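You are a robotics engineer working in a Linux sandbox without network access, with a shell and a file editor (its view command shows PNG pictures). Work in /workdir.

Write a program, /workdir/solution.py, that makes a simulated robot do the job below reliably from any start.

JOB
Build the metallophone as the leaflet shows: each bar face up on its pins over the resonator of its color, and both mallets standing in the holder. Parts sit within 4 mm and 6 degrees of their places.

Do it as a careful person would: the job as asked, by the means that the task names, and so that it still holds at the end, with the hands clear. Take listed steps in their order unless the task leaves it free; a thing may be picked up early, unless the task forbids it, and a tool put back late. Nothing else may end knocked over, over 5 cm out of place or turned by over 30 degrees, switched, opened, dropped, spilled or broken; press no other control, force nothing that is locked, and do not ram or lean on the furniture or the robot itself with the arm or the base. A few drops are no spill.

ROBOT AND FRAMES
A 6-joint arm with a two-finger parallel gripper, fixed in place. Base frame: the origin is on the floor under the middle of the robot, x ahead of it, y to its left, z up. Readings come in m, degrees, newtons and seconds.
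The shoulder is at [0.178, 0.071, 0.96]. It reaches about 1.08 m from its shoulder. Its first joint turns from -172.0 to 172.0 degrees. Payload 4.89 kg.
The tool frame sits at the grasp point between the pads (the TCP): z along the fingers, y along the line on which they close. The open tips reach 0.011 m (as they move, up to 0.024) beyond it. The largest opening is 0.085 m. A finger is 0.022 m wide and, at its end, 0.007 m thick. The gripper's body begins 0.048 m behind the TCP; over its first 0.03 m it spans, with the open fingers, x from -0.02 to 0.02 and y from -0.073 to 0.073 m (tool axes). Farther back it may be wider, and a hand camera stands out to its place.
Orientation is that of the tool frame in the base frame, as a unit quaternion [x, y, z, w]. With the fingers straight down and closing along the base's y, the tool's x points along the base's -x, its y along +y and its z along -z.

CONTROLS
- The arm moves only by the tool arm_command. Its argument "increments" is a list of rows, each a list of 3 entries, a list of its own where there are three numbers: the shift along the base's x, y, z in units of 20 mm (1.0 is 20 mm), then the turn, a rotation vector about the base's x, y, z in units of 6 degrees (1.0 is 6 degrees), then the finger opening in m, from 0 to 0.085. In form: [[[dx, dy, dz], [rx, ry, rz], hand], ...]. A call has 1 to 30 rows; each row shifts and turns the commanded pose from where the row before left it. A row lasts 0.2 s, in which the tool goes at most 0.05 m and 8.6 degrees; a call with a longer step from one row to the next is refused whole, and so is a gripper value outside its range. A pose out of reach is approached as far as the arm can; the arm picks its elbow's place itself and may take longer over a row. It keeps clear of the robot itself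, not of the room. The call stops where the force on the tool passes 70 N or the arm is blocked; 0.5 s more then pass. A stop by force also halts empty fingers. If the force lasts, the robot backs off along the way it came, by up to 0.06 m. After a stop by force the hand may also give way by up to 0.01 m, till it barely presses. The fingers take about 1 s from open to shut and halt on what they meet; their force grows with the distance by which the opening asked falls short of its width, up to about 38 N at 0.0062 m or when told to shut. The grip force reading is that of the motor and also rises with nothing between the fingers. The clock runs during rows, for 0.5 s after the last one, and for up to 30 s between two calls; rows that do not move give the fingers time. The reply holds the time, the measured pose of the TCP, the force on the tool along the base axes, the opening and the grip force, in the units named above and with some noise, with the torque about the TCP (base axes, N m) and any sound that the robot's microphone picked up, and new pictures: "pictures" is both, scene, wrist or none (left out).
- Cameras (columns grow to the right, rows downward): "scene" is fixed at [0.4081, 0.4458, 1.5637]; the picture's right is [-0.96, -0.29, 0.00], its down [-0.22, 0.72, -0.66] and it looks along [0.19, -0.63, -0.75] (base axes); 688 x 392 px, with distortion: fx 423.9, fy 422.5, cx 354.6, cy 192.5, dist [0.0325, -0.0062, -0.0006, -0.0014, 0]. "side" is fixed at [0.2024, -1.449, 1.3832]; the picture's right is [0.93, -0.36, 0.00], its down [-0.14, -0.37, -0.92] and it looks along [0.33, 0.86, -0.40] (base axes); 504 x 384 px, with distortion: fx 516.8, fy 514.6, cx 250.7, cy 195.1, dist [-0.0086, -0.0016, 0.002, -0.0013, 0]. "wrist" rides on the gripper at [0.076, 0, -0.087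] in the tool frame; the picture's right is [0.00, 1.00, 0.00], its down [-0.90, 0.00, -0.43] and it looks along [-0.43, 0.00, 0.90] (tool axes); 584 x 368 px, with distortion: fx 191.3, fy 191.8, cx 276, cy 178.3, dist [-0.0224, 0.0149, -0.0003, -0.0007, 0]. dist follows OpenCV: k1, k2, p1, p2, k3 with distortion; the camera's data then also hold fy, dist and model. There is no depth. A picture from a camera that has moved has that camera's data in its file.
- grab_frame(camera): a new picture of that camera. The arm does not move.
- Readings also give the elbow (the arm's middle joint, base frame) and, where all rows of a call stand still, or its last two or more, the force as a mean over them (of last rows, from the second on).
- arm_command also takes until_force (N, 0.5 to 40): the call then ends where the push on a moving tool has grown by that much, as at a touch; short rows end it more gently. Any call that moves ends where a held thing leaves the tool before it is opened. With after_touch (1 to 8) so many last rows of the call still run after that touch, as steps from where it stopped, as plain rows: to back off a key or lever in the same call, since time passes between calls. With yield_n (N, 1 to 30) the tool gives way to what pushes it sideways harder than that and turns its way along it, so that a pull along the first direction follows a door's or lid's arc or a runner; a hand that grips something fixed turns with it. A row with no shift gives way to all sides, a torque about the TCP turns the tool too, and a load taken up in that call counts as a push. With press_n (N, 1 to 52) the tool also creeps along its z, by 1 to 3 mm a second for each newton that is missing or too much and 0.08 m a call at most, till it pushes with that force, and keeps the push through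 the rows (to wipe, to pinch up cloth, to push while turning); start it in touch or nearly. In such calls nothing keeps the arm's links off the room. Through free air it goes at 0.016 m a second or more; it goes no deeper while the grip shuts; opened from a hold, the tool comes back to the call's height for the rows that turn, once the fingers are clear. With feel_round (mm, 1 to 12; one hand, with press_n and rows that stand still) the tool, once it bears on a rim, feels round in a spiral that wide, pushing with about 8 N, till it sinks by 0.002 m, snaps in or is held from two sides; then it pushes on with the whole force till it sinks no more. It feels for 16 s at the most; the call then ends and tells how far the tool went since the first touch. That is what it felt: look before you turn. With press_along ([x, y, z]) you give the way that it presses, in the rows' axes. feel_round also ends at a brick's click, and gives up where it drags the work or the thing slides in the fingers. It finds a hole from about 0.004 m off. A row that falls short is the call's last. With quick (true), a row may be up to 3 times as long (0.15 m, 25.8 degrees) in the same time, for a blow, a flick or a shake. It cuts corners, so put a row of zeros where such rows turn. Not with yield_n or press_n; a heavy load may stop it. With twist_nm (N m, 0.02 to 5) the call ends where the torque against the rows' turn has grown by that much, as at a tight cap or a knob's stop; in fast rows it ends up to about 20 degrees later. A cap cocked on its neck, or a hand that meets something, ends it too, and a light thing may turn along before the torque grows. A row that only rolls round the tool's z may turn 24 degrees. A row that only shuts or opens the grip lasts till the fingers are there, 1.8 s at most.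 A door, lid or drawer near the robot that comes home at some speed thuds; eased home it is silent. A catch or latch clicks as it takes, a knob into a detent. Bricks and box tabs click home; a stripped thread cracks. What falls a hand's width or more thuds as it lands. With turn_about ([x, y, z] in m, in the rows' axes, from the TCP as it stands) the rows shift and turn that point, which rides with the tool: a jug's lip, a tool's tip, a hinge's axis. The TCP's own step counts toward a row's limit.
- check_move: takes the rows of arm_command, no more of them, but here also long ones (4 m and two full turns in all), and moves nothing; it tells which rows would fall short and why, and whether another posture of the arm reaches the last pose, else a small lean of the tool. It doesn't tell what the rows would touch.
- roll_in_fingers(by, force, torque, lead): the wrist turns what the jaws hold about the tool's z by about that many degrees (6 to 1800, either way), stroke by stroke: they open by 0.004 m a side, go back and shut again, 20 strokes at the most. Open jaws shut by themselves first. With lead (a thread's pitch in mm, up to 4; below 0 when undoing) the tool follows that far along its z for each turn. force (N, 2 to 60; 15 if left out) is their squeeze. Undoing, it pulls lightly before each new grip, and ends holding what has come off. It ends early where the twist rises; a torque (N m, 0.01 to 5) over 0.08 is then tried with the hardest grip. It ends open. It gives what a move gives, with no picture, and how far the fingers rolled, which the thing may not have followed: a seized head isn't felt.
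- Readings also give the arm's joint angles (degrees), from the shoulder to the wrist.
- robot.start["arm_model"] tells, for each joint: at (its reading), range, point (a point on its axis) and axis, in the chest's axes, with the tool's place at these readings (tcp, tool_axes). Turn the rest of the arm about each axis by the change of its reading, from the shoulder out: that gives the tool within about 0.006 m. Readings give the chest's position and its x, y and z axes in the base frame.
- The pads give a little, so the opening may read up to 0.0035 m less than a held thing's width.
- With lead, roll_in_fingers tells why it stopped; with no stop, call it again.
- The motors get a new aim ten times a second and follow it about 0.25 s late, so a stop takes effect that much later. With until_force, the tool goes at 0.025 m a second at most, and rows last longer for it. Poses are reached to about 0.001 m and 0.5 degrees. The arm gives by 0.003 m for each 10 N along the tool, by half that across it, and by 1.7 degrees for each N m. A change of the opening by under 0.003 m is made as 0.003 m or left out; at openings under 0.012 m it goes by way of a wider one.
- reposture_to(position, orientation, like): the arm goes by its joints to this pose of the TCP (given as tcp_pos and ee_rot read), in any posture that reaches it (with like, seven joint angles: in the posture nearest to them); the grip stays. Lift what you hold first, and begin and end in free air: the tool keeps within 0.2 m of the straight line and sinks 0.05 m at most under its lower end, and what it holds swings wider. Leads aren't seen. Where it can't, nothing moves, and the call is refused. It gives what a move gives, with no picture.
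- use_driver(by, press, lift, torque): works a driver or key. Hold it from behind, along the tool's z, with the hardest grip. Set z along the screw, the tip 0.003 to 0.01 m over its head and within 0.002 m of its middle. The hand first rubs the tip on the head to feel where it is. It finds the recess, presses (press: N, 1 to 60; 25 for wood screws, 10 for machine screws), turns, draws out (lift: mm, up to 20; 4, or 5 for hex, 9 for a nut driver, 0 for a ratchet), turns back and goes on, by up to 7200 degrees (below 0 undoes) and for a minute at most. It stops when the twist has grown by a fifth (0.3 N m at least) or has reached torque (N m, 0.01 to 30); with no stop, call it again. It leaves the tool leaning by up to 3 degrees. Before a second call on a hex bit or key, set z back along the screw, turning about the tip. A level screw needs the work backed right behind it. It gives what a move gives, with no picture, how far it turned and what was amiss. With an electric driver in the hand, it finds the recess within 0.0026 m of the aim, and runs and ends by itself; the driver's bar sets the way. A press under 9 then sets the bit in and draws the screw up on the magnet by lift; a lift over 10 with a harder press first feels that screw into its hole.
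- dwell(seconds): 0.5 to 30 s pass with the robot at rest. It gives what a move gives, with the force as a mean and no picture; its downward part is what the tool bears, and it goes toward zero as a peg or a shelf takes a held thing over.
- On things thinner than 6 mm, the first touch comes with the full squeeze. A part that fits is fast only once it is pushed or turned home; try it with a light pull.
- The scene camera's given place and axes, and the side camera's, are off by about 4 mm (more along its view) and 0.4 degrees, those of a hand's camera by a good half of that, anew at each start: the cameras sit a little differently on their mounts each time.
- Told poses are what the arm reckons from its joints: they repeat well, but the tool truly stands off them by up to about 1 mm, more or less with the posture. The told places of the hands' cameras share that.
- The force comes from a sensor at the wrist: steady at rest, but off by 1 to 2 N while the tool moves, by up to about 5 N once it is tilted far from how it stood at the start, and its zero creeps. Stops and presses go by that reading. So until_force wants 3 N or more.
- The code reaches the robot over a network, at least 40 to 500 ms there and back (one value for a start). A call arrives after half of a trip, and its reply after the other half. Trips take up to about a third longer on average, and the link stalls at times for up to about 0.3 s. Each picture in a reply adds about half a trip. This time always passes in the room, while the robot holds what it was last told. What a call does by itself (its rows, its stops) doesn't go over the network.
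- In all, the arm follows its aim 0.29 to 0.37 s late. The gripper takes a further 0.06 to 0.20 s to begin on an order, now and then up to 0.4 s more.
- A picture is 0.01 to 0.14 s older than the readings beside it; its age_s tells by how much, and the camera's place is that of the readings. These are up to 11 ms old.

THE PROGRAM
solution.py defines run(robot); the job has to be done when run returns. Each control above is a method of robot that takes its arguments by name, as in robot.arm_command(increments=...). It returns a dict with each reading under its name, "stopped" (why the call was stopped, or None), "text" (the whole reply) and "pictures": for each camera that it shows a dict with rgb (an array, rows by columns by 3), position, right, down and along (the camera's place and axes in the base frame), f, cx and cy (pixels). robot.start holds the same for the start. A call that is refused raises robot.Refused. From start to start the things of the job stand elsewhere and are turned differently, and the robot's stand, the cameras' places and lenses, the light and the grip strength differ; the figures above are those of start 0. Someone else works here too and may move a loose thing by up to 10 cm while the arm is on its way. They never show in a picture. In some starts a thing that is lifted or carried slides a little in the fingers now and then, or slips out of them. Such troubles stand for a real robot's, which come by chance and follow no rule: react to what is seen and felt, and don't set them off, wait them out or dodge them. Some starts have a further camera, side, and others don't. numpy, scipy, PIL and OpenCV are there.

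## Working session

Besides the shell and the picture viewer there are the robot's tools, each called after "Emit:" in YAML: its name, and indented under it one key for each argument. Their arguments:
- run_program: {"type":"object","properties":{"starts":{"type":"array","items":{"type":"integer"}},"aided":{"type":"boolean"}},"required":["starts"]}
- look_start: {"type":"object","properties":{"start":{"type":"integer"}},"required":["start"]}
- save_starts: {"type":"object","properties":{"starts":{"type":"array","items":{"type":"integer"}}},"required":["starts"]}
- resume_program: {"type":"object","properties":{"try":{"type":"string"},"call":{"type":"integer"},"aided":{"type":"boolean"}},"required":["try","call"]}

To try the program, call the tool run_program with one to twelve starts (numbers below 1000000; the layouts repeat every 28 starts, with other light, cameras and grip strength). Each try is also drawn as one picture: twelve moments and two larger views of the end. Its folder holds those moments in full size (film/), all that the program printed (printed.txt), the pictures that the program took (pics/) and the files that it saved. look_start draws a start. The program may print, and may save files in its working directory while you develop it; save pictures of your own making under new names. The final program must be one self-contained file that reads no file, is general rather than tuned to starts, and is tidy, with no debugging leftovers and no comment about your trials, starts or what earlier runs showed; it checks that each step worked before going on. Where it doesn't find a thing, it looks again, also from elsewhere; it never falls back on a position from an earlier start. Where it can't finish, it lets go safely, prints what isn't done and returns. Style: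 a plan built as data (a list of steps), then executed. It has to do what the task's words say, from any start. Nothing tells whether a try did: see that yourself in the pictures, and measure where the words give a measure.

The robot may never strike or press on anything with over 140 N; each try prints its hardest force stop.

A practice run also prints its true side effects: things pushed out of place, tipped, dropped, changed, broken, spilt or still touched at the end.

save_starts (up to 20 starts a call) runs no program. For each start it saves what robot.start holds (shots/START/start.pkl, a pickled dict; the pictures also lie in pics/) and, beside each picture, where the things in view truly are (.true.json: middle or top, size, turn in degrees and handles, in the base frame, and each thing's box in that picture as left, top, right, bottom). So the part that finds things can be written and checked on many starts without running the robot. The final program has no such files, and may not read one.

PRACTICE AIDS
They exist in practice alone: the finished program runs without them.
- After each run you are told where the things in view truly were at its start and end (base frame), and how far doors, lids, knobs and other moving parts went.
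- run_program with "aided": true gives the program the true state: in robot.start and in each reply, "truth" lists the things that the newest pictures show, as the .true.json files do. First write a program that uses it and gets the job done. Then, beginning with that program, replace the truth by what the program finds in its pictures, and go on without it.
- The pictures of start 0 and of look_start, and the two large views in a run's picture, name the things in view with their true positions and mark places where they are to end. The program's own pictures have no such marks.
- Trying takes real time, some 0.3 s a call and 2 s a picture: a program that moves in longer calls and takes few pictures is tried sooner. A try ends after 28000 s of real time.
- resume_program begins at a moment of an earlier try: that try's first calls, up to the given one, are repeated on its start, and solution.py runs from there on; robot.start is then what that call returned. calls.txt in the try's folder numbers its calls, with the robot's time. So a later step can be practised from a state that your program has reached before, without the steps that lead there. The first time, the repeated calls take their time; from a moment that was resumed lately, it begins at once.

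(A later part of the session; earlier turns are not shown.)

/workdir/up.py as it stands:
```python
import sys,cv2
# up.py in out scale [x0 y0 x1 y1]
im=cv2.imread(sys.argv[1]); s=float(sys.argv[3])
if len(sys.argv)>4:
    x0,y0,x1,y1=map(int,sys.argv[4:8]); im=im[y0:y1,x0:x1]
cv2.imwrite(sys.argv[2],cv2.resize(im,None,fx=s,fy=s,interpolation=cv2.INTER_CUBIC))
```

```bash
cd /workdir; cat > lib.py <<'E'
import json,pickle,numpy as np,cv2
def load(s): return pickle.load(open(f'shots/{s}/start.pkl','rb'))
def truth(s):
    d={}
    import os
    for c in ['scene','wrist','side']:
        p=f'shots/{s}/pics/000_{c}.true.json'
        if not os.path.exists(p): continue
        for t in json.load(open(p))['things']:
            d[(t['name'],tuple(t['centre']))]=t
    return [t for k,t in sorted(d.items())]
def origin(s):
    T=truth(s)
    nom={'a tone bar':(0.774,0.06),'b tone bar':(0.662,0.06),'d tone bar':(0.55,0.06),'e tone bar':(0.83,0.06),'f tone bar':(0.606,0.06),'low c tone bar':(0.718,0.06)}
    return np.median([np.array(t['centre'][:2])-nom[t['name']] for t in T if t['name'] in nom],axis=0)
def project(c,P):
    P=np.asarray(P,float); d=P-np.asarray(c['position'])
    z=d@np.asarray(c['along']); x=d@np.asarray(c['right'])/z; y=d@np.asarray(c['down'])/z
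    k1,k2,p1,p2,k3=c.get('dist',[0]*5); r2=x*x+y*y; g=1+k1*r2+k2*r2*r2+k3*r2**3
    xd=x*g+2*p1*x*y+p2*(r2+2*x*x); yd=y*g+p1*(r2+2*y*y)+2*p2*x*y
    return np.stack([c['f']*xd+c['cx'],c.get('fy',c['f'])*yd+c['cy']],-1)
def ortho(c,x0,x1,y0,y1,z,res):
    # up = +x, left = +y
    xs=np.arange(x1,x0,-res); ys=np.arange(y1,y0,-res)
    X,Y=np.meshgrid(xs,ys,indexing='ij')
    uv=project(c,np.stack([X,Y,np.full_like(X,z)],-1)).astype(np.float32)
    return cv2.remap(c['rgb'],uv[...,0],uv[...,1],cv2.INTER_CUBIC)
def save(p,rgb): cv2.imwrite(p,rgb[...,::-1])
E
python3 - <<'E'
from lib import *
nom={'a tone bar':(0.774,0.06),'b tone bar':(0.662,0.06),'d tone bar':(0.55,0.06),'e tone bar':(0.83,0.06),'f tone bar':(0.606,0.06),'low c tone bar':(0.718,0.06),'g tone bar':(0.55,-0.6),'blue resonator':(.668,-.686),'green resonator':(.668,-.506),'orange resonator':(.668,-.626),'pink resonator':(.668,-.566),'purple resonator':(.728,-.626),'red resonator':(.728,-.566),'yellow resonator':(.728,-.686)}
ims=[]
for s in range(34):
    o=origin(s); st=load(s)
    out=[]
    for t in truth(s):
        c=np.array(t['centre'])-[*o,0]
        if t['name']=='pin rail':
            ok=min(np.hypot(c[0]-x,c[1]+.27) for x in(.56,.615))<.002
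        else: ok=t['name'] in nom and np.hypot(*(c[:2]-nom[t['name']]))<.002
        if not ok or t['tilt']: out.append(f"{t['name'].replace(' resonator','').replace(' tone bar','-bar')} {c.round(3).tolist()} y{t['yaw']:.0f} t{t['tilt']}")
    print(s,o.round(3),len(truth(s)),'side' in st['pictures'],st['pictures']['wrist']['f'],'; '.join(out))
    im=ortho(st['pictures']['scene'],0.42+o[0],1.02+o[0],-0.85+o[1],0.28+o[1],0.76,0.00125).copy()
    cv2.putText(im,str(s),(10,40),0,1.2,(255,255,0),2)
    ims.append(im)
h=min(i.shape[0] for i in ims);w=min(i.shape[1] for i in ims)
ims=[i[:h,:w] for i in ims]
for k in range(5):
    g=ims[k*6:k*6+6]
    save(f'v/m{k}.png',np.vstack([np.hstack(g[i:i+2]) for i in(0,2,4)]))
E
```

```text
0 [0. 0.] 16 True 191.3 a-bar [0.763, 0.073, 0.76] y-87 t0; blue [0.656, -0.685, 0.775] y-157 t0; purple [0.739, -0.633, 0.772] y-125 t0
1 [0. 0.] 16 True 191.3 g-bar [0.524, -0.661, 0.757] y-73 t30; green [0.538, -0.511, 0.778] y86 t0; purple [0.656, -0.5, 0.772] y-86 t0; red [0.727, -0.611, 0.788] y0 t0
2 [0.05 0.1 ] 16 True 191.3 g-bar [0.529, -0.564, 0.758] y-90 t4; orange [0.527, -0.69, 0.784] y-15 t0; pink [0.61, -0.494, 0.769] y173 t0; yellow [0.716, -0.696, 0.78] y99 t0
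3 [0.1  0.15] 16 True 191.3 
4 [0. 0.] 16 True 191.3 blue [0.661, -0.696, 0.775] y-4 t0; green [0.609, -0.497, 0.778] y-174 t0; pink [0.886, -0.412, 0.761] y68 t56; red [0.719, -0.561, 0.788] y-70 t0
5 [0.05 0.2 ] 16 True 191.3 green [0.521, -0.455, 0.778] y86 t0
6 [0.05 0.15] 16 True 191.3 g-bar [0.557, -0.689, 0.756] y99 t9; pin rail [0.542, -0.276, 0.765] y-90 t0; pink [0.536, -0.504, 0.769] y-42 t0
7 [0.1  0.15] 16 True 191.3 g-bar [0.538, -0.673, 0.759] y83 t9; orange [0.731, -0.564, 0.784] y80 t0; red [0.554, -0.484, 0.788] y169 t0
8 [0.   0.05] 16 True 191.3 blue [0.672, -0.572, 0.775] y117 t0; g-bar [0.536, -0.654, 0.76] y102 t5; green [0.593, -0.486, 0.778] y-98 t0; pink [0.676, -0.517, 0.769] y153 t0
9 [0.1  0.15] 16 True 191.3 g-bar [0.566, -0.552, 0.759] y90 t4; pink [0.61, -0.699, 0.769] y-89 t0; red [0.857, -0.32, 0.788] y92 t0
10 [0.1  0.15] 16 True 191.3 green [0.738, -0.505, 0.778] y117 t0; pin rail [0.516, -0.27, 0.765] y-82 t15; pink [0.563, -0.485, 0.769] y-5 t0; red [0.722, -0.579, 0.788] y95 t0
11 [0.1  0.15] 16 True 191.3 green [0.596, -0.484, 0.778] y-176 t0; pin rail [0.506, -0.275, 0.756] y90 t0
12 [0.1  0.15] 16 True 191.3 orange [0.657, -0.624, 0.784] y-1 t0
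13 [0.1 0.1] 16 True 191.3 
14 [0.05 0.1 ] 16 True 191.3 red [0.894, -0.427, 0.777] y-164 t42; yellow [0.713, -0.694, 0.78] y-179 t0
15 [0.05 0.05] 16 True 191.3 blue [0.667, -0.659, 0.775] y-87 t0; green [0.658, -0.578, 0.778] y7 t0; orange [0.659, -0.516, 0.784] y65 t0; pink [0.565, -0.485, 0.769] y85 t0
16 [0.1 0.1] 16 True 191.3 red [0.611, -0.486, 0.788] y-11 t0
17 [0.1 0.1] 16 True 191.3 blue [0.677, -0.59, 0.775] y30 t0; orange [0.559, -0.475, 0.784] y-86 t0; pin rail [0.496, -0.255, 0.748] y89 t90; pink [0.569, -0.369, 0.769] y-20 t0; purple [0.729, -0.51, 0.772] y82 t0
18 [0.05 0.05] 16 True 191.3 blue [0.66, -0.686, 0.775] y-100 t0; purple [0.72, -0.598, 0.772] y16 t0; red [0.556, -0.489, 0.788] y180 t0
19 [0.1  0.15] 16 True 191.3 g-bar [0.516, -0.623, 0.751] y-90 t36; orange [0.665, -0.609, 0.784] y-61 t0; pink [0.605, -0.496, 0.769] y-123 t0; yellow [0.737, -0.693, 0.78] y-70 t0
20 [0.05 0.2 ] 16 True 191.3 orange [0.733, -0.678, 0.784] y107 t0; yellow [0.734, -0.511, 0.78] y-131 t0
21 [0.05 0.15] 16 True 191.3 g-bar [0.527, -0.584, 0.758] y-78 t30; orange [0.61, -0.498, 0.784] y12 t0; purple [0.732, -0.589, 0.772] y20 t0; red [0.676, -0.631, 0.788] y-156 t0
22 [0.05 0.05] 16 True 191.3 blue [0.658, -0.678, 0.775] y118 t0; g-bar [0.536, -0.604, 0.76] y73 t0; green [0.887, -0.379, 0.767] y134 t51; pink [0.628, -0.493, 0.769] y-117 t0
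23 [0.  0.2] 16 True 191.3 green [0.671, -0.528, 0.778] y80 t0; pink [0.681, -0.577, 0.769] y-7 t0; red [0.738, -0.559, 0.788] y38 t0
24 [0.   0.15] 16 True 191.3 green [0.666, -0.574, 0.778] y152 t0; pin rail [0.6, -0.24, 0.765] y-88 t0; pink [0.889, -0.352, 0.762] y94 t46
25 [0.05 0.05] 16 True 191.3 green [0.546, -0.482, 0.778] y114 t0; pin rail [0.493, -0.232, 0.748] y-90 t90; pink [0.668, -0.549, 0.769] y176 t0; purple [0.722, -0.594, 0.772] y78 t0; red [0.633, -0.498, 0.788] y-88 t0; yellow [0.89, -0.42, 0.769] y136 t46
26 [0.05 0.05] 16 True 191.3 g-bar [0.539, -0.648, 0.759] y-84 t4; yellow [0.718, -0.696, 0.78] y-166 t0
27 [0.05 0.15] 16 True 191.3 a-bar [0.769, 0.037, 0.758] y99 t4; green [0.606, -0.494, 0.778] y-24 t0; orange [0.683, -0.624, 0.784] y-178 t0
28 [0. 0.] 16 True 191.3 a-bar [0.763, 0.073, 0.76] y-87 t0; blue [0.656, -0.685, 0.775] y-157 t0; purple [0.739, -0.633, 0.772] y-125 t0
29 [0. 0.] 16 True 191.3 g-bar [0.524, -0.661, 0.757] y-73 t30; green [0.538, -0.511, 0.778] y86 t0; purple [0.656, -0.5, 0.772] y-86 t0; red [0.727, -0.611, 0.788] y0 t0
30 [0.05 0.1 ] 16 True 191.3 g-bar [0.529, -0.564, 0.758] y-90 t4; orange [0.527, -0.69, 0.784] y-15 t0; pink [0.61, -0.494, 0.769] y173 t0; yellow [0.716, -0.696, 0.78] y99 t0
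31 [0.1  0.15] 16 True 191.3 
32 [0. 0.] 16 True 191.3 blue [0.661, -0.696, 0.775] y-4 t0; green [0.609, -0.497, 0.778] y-174 t0; pink [0.886, -0.412, 0.761] y68 t56; red [0.719, -0.561, 0.788] y-70 t0
33 [0.05 0.2 ] 16 True 191.3 green [0.521, -0.455, 0.778] y86 t0
```

View /workdir/v/m0.png

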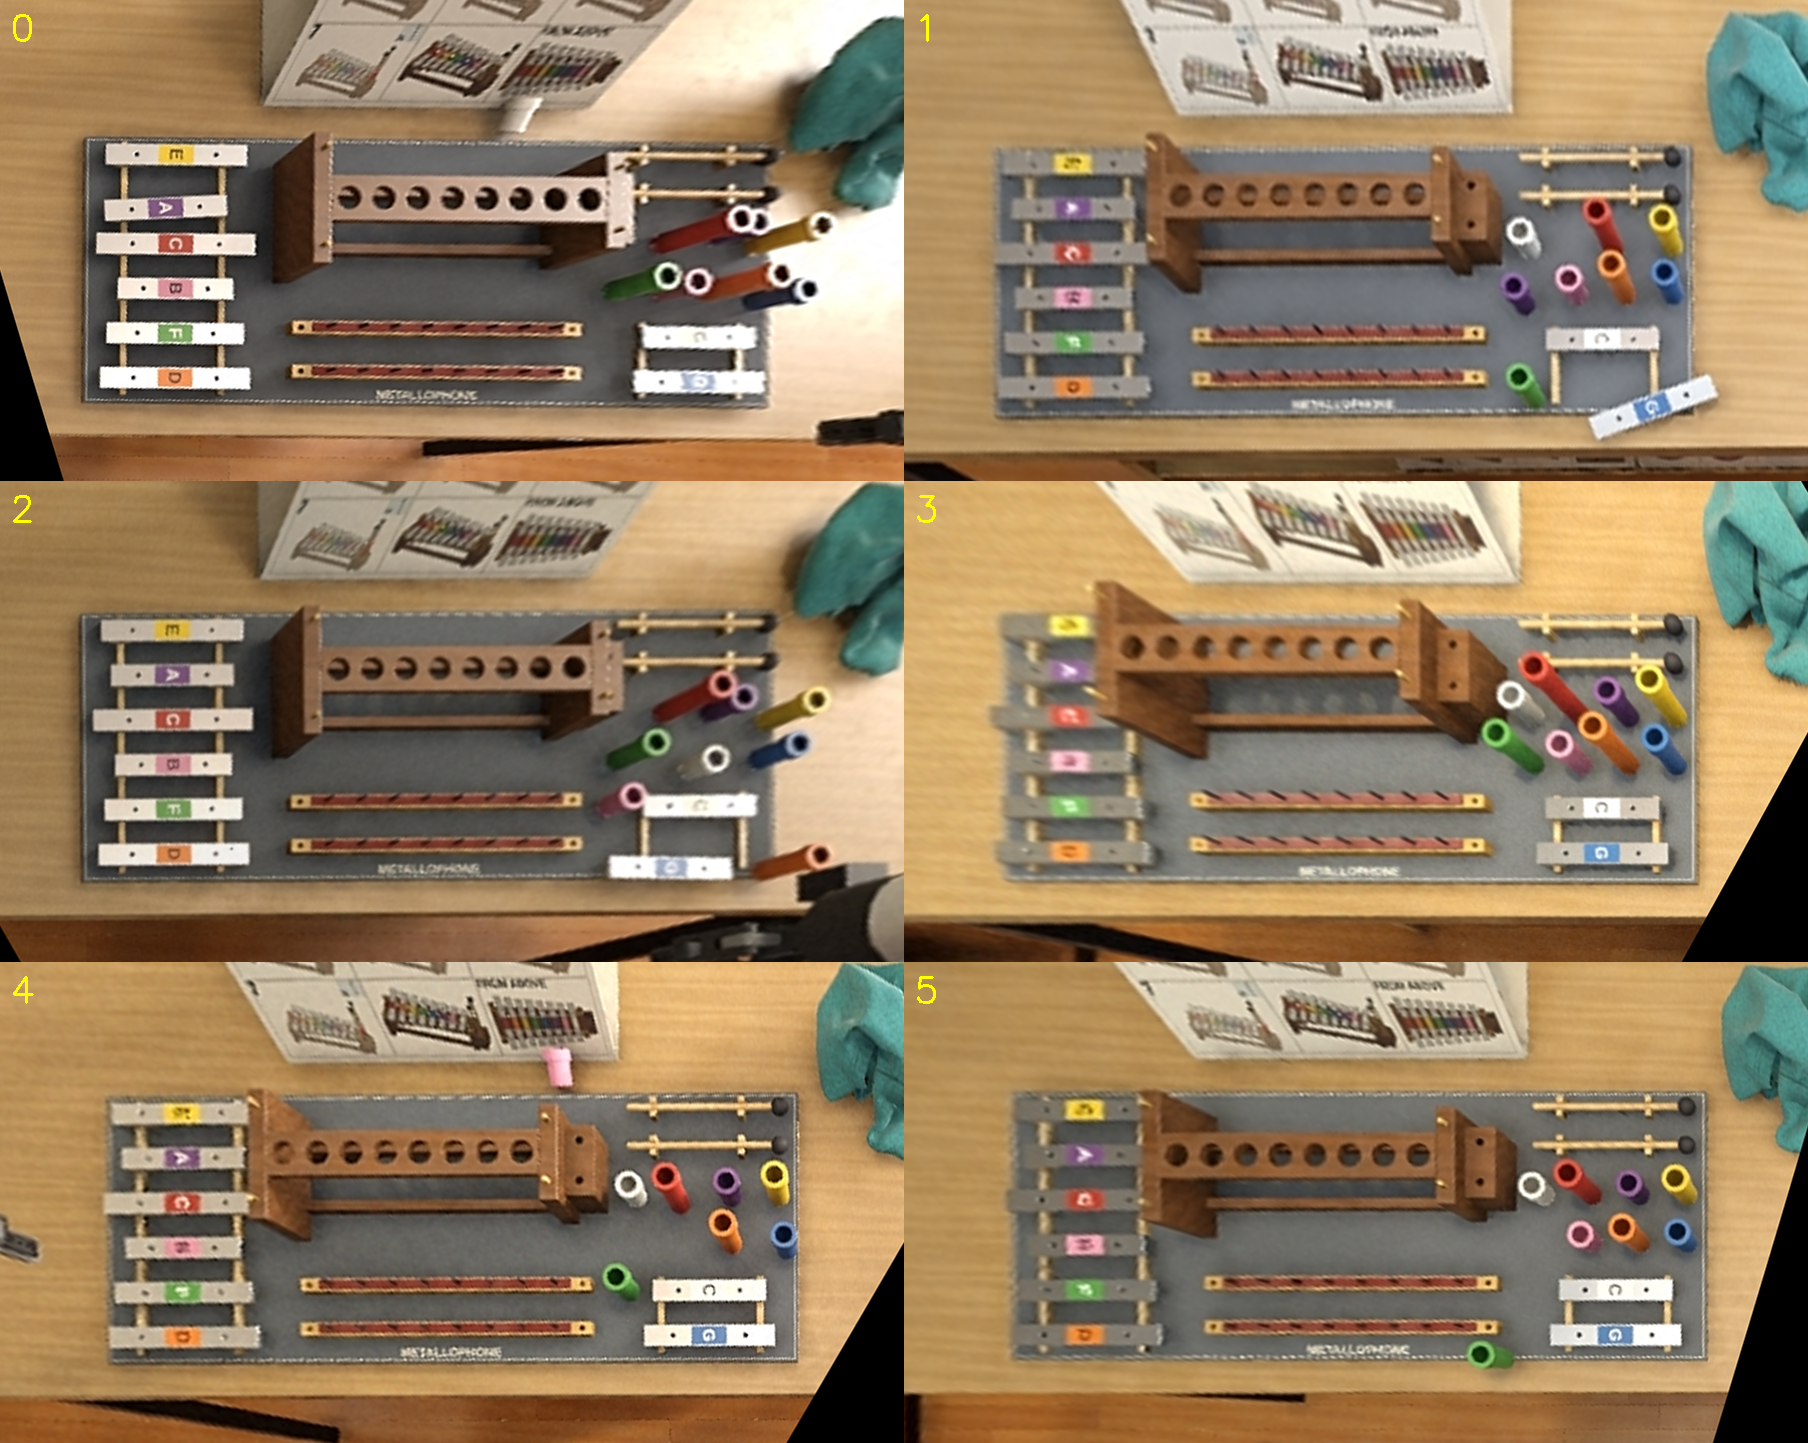

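View /workdir/v/m1.png

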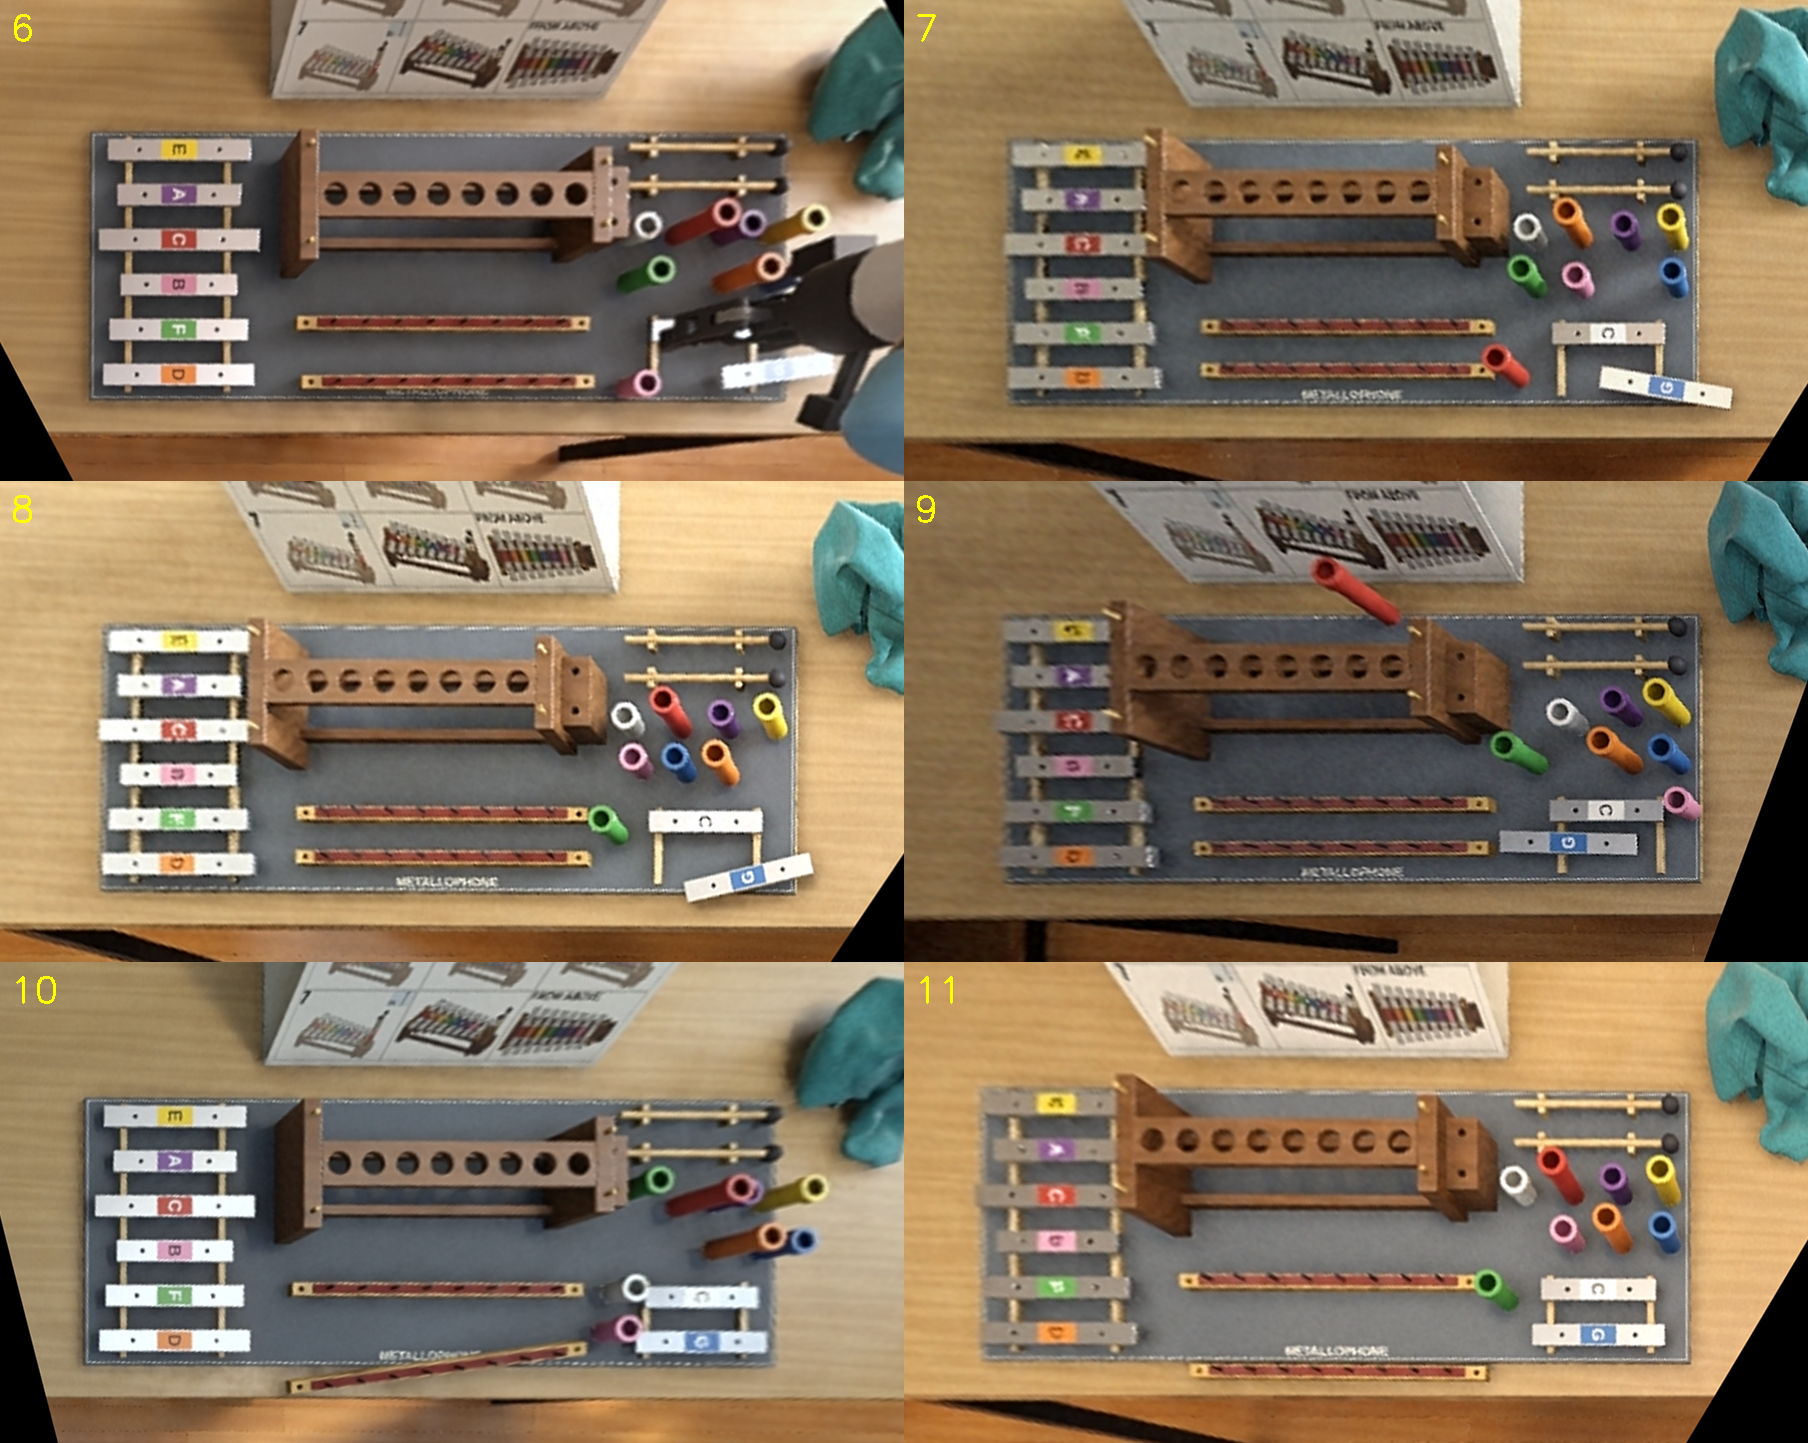

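View /workdir/v/m2.png

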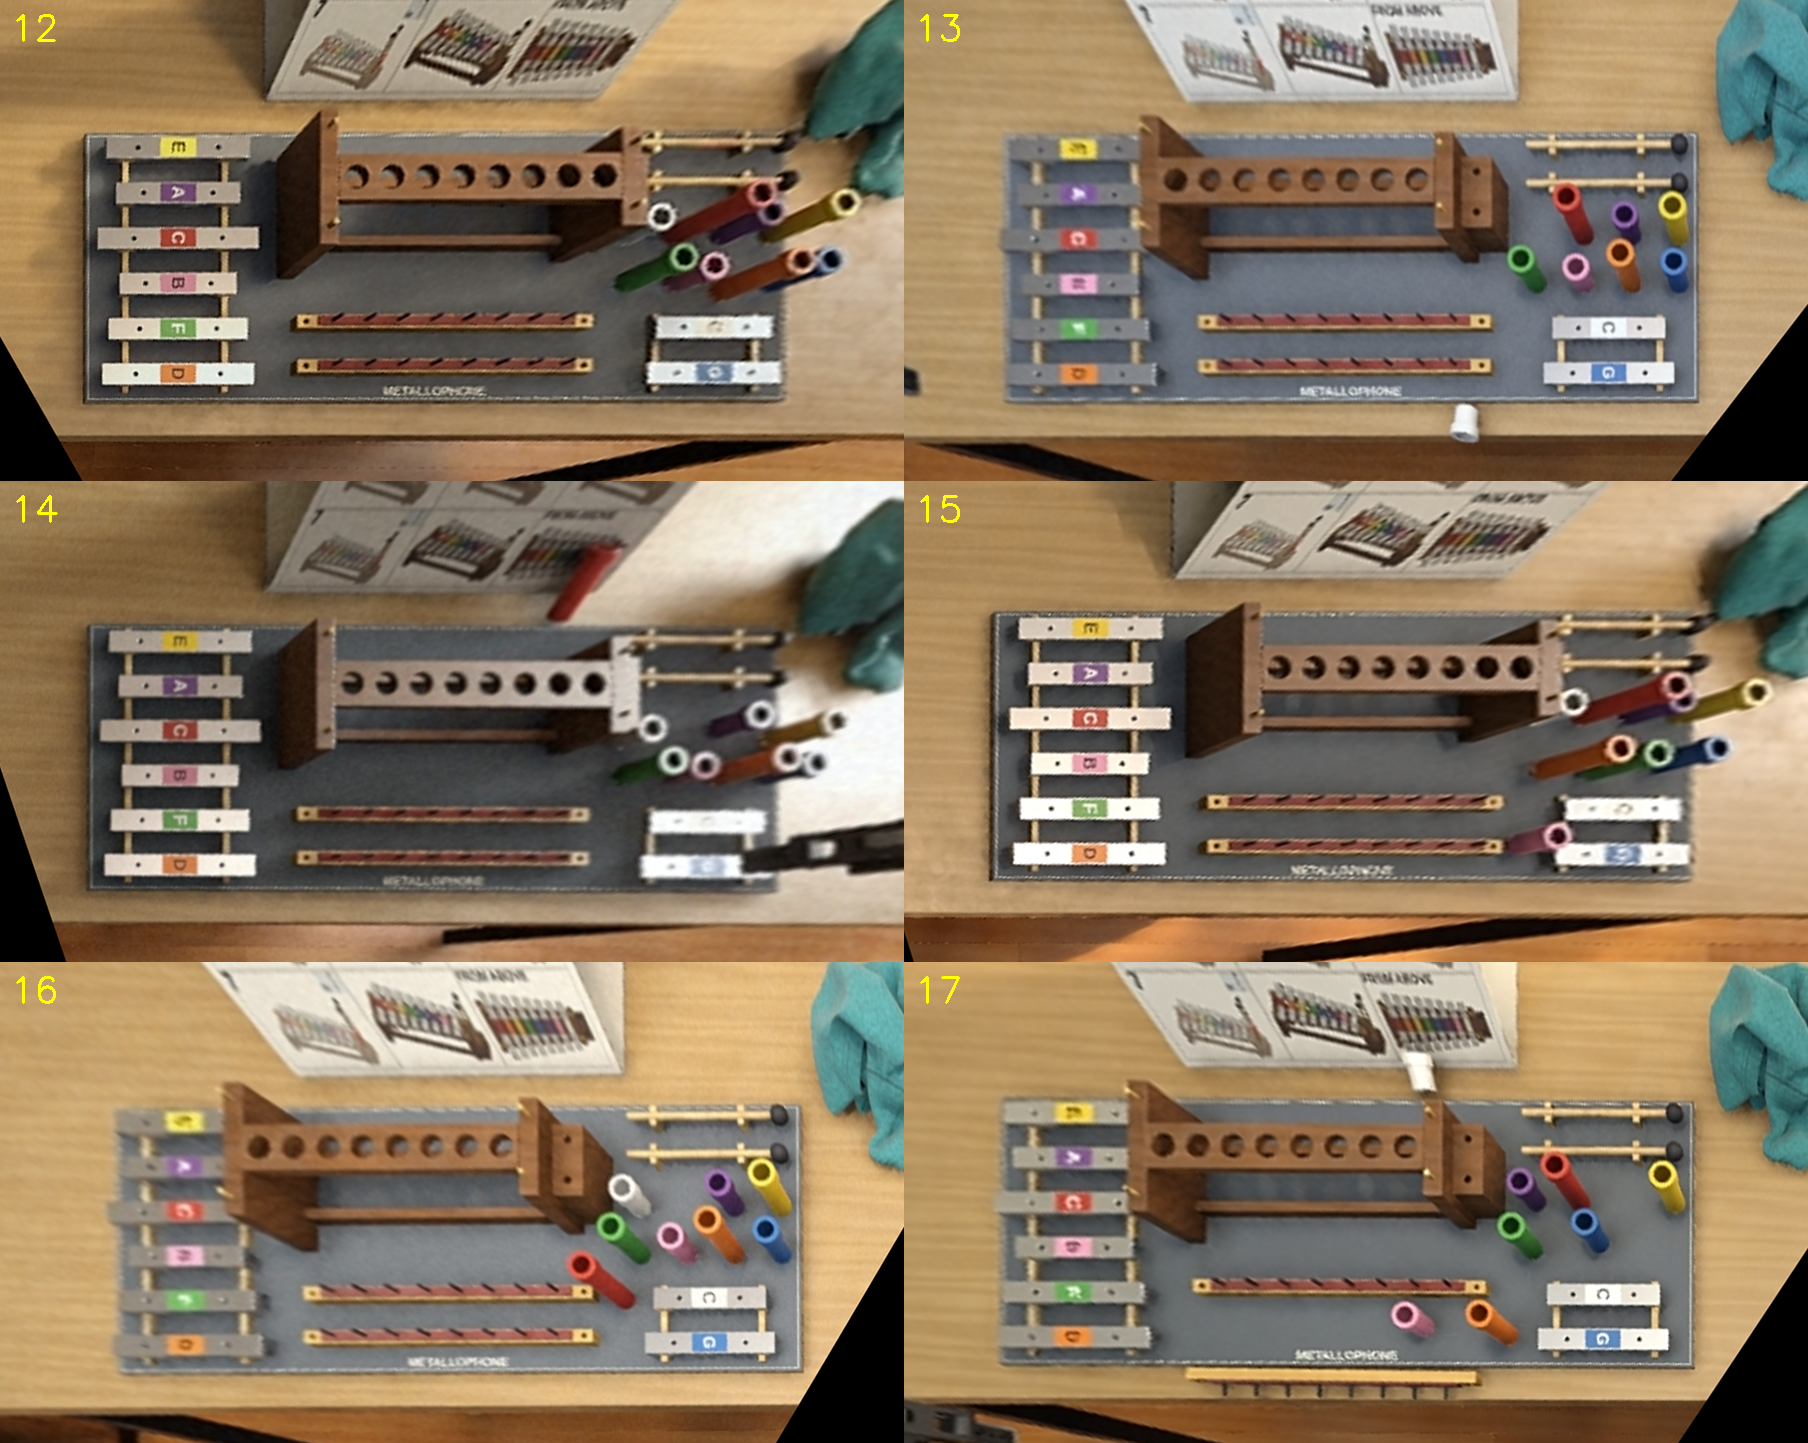

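View /workdir/v/m3.png

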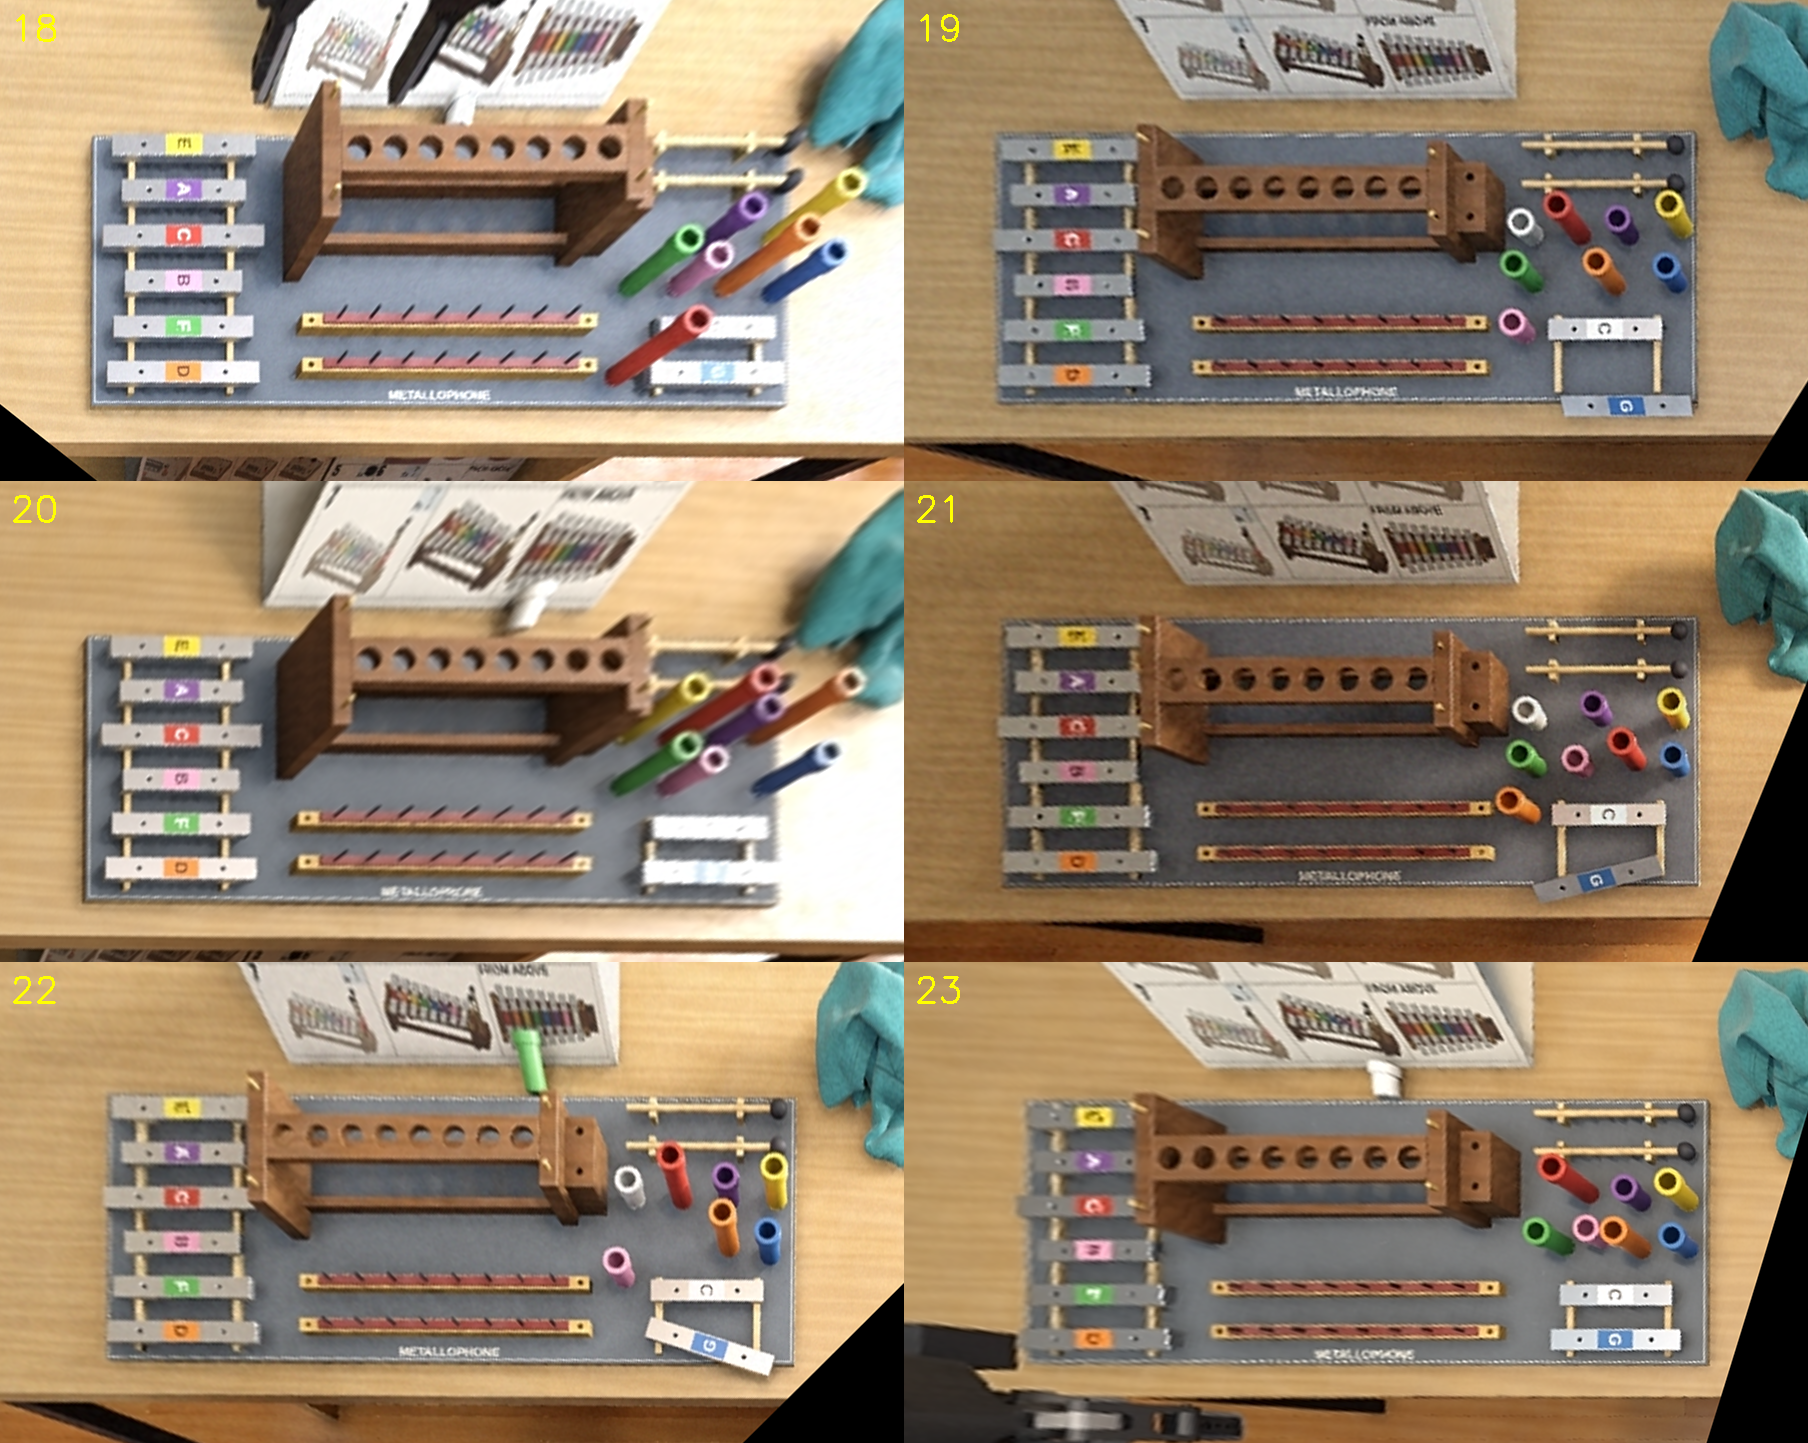

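View /workdir/v/m4.png

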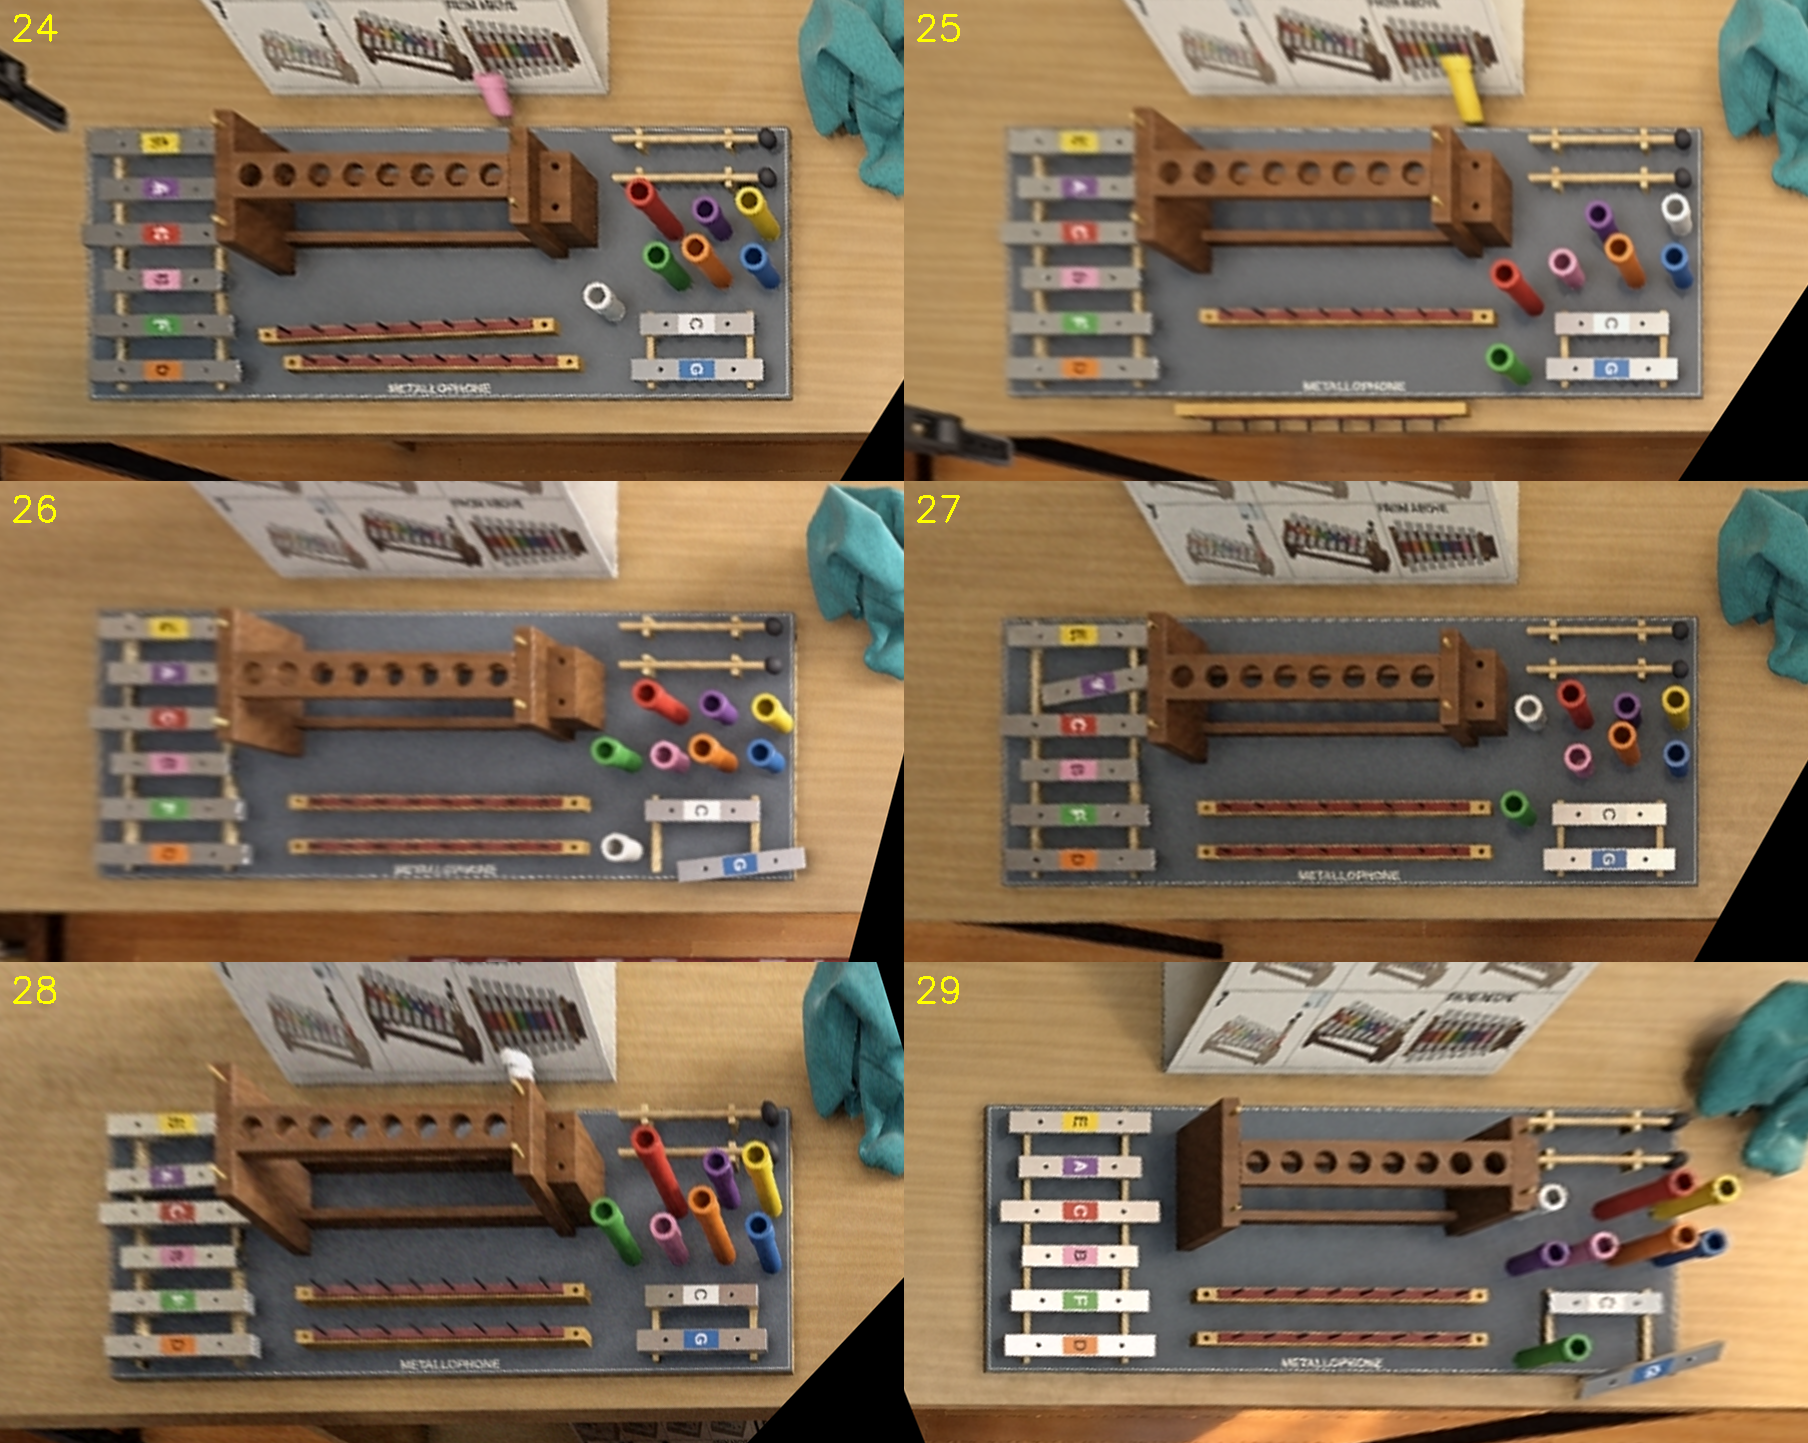

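```bash
cd /workdir
cat > base.py <<'E'
import numpy as np, pickle, time
from scipy.spatial.transform import Rotation as Rot
R0=np.diag([-1.,1,-1])
def ori(yaw=0,pitch=0,roll=0):
    return Rot.from_euler('ZYX',[yaw,-pitch,roll],degrees=True).as_matrix()@R0
class Arm:
    def __init__(s,robot):
        s.r=robot; s.last=robot.start; s.hand=robot.start['gripper_width']; s.n=0
        s.hand=min(s.hand,.085)
    @property
    def p(s): return np.array(s.last['tcp_pos'])
    @property
    def R(s): return Rot.from_quat(s.last['ee_rot']).as_matrix()
    def go(s,p=None,R=None,hand=None,step=.045,turn=8,still=0,**kw):
        p=s.p if p is None else np.array(p,float); R=s.R if R is None else R
        if hand is not None: s.hand=hand
        d=p-s.p; w=Rot.from_matrix(R@s.R.T).as_rotvec(degrees=True)
        n=max(1,int(np.ceil(max(np.linalg.norm(d)/step,np.linalg.norm(w)/turn))))
        rows=[[(d/n/.02).tolist(),(w/n/6).tolist(),s.hand]]*n+[[[0,0,0],[0,0,0],s.hand]]*still
        while rows:
            k=dict(kw)
            if len(rows)>30: k.pop('pictures',None)
            s.last=s.r.arm_command(increments=rows[:30],**k); rows=rows[30:]
            if s.last['stopped']: print('stopped',s.last['stopped']); break
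        return s.last
    def shot(s,name):
        r=s.r.grab_frame(camera='wrist')
        c=dict(r['pictures']['wrist']); c['p']=s.p; c['R']=s.R; c['w']=s.last['gripper_width']; c['truth']=r.get('truth')
        pickle.dump(c,open(f'shot_{s.n:02d}_{name}.pkl','wb')); s.n+=1
        return r
E
cat base.py - > solution.py <<'E'
def run(robot):
    a=Arm(robot)
    print(robot.start.get('truth'))
    def view(name,p,yaw=0,pitch=0,hand=None):
        t=time.time()
        r=a.go(p,ori(yaw,pitch),hand=hand,still=1)
        t1=time.time()
        q=a.shot(name)
        print(name,np.round(a.p-p,4),np.round(Rot.from_matrix(a.R@ori(yaw,pitch).T).as_rotvec(degrees=True),2),r['joint angles'],r['time_s'],r['ft_force'],round(t1-t,1),round(time.time()-t1,1))
        return r,q
    r,q=view('over',[.72,-.27,1.05]); print(r['text']); print(q['text']); print(list(q), list(r))
    view('leaf',[.86,-.26,.99],0,40)
    view('leafL',[.89,-.16,.94],0,45)
    view('leafR',[.89,-.36,.94],0,45)
    view('leafR2',[.85,-.36,.89],0,45)
    a.go([.8,-.3,.98],ori())
    view('frame',[.80,-.26,.92])
    view('frameL',[.80,-.14,.89])
    view('frameR',[.80,-.40,.89])
    view('frameR90',[.77,-.42,.89],90)
    view('frameR-90',[.77,-.42,.89],-90)
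    view('frameL-90',[.77,-.14,.89],-90)
    view('frameL90',[.77,-.14,.89],90)
    view('barsA',[.80,.06,.89])
    view('barsB',[.718,.06,.80])
    view('barsC',[.606,.06,.80])
    view('rails',[.615,-.27,.83])
    view('railsL',[.615,-.13,.80])
    view('railsR',[.615,-.41,.80])
    a.go([.615,-.41,.89])
    view('tubes',[.72,-.6,.89])
    view('mallets',[.84,-.6,.88])
    view('tubes2',[.668,-.6,.86])
    view('g',[.58,-.6,.86])
    view('g2',[.58,-.6,.86],hand=.04)
    view('g3',[.58,-.6,.86],hand=.025)
    view('g4',[.58,-.6,.86],hand=.0)
    view('side',[.60,-.27,.86],0,40,hand=.085)
    view('sideR',[.68,-.42,.86],0,40)
    view('sideL',[.68,-.14,.86],0,40)
    a.go([.6,-.27,1.0],ori())
E
```

```text
(no output)
```

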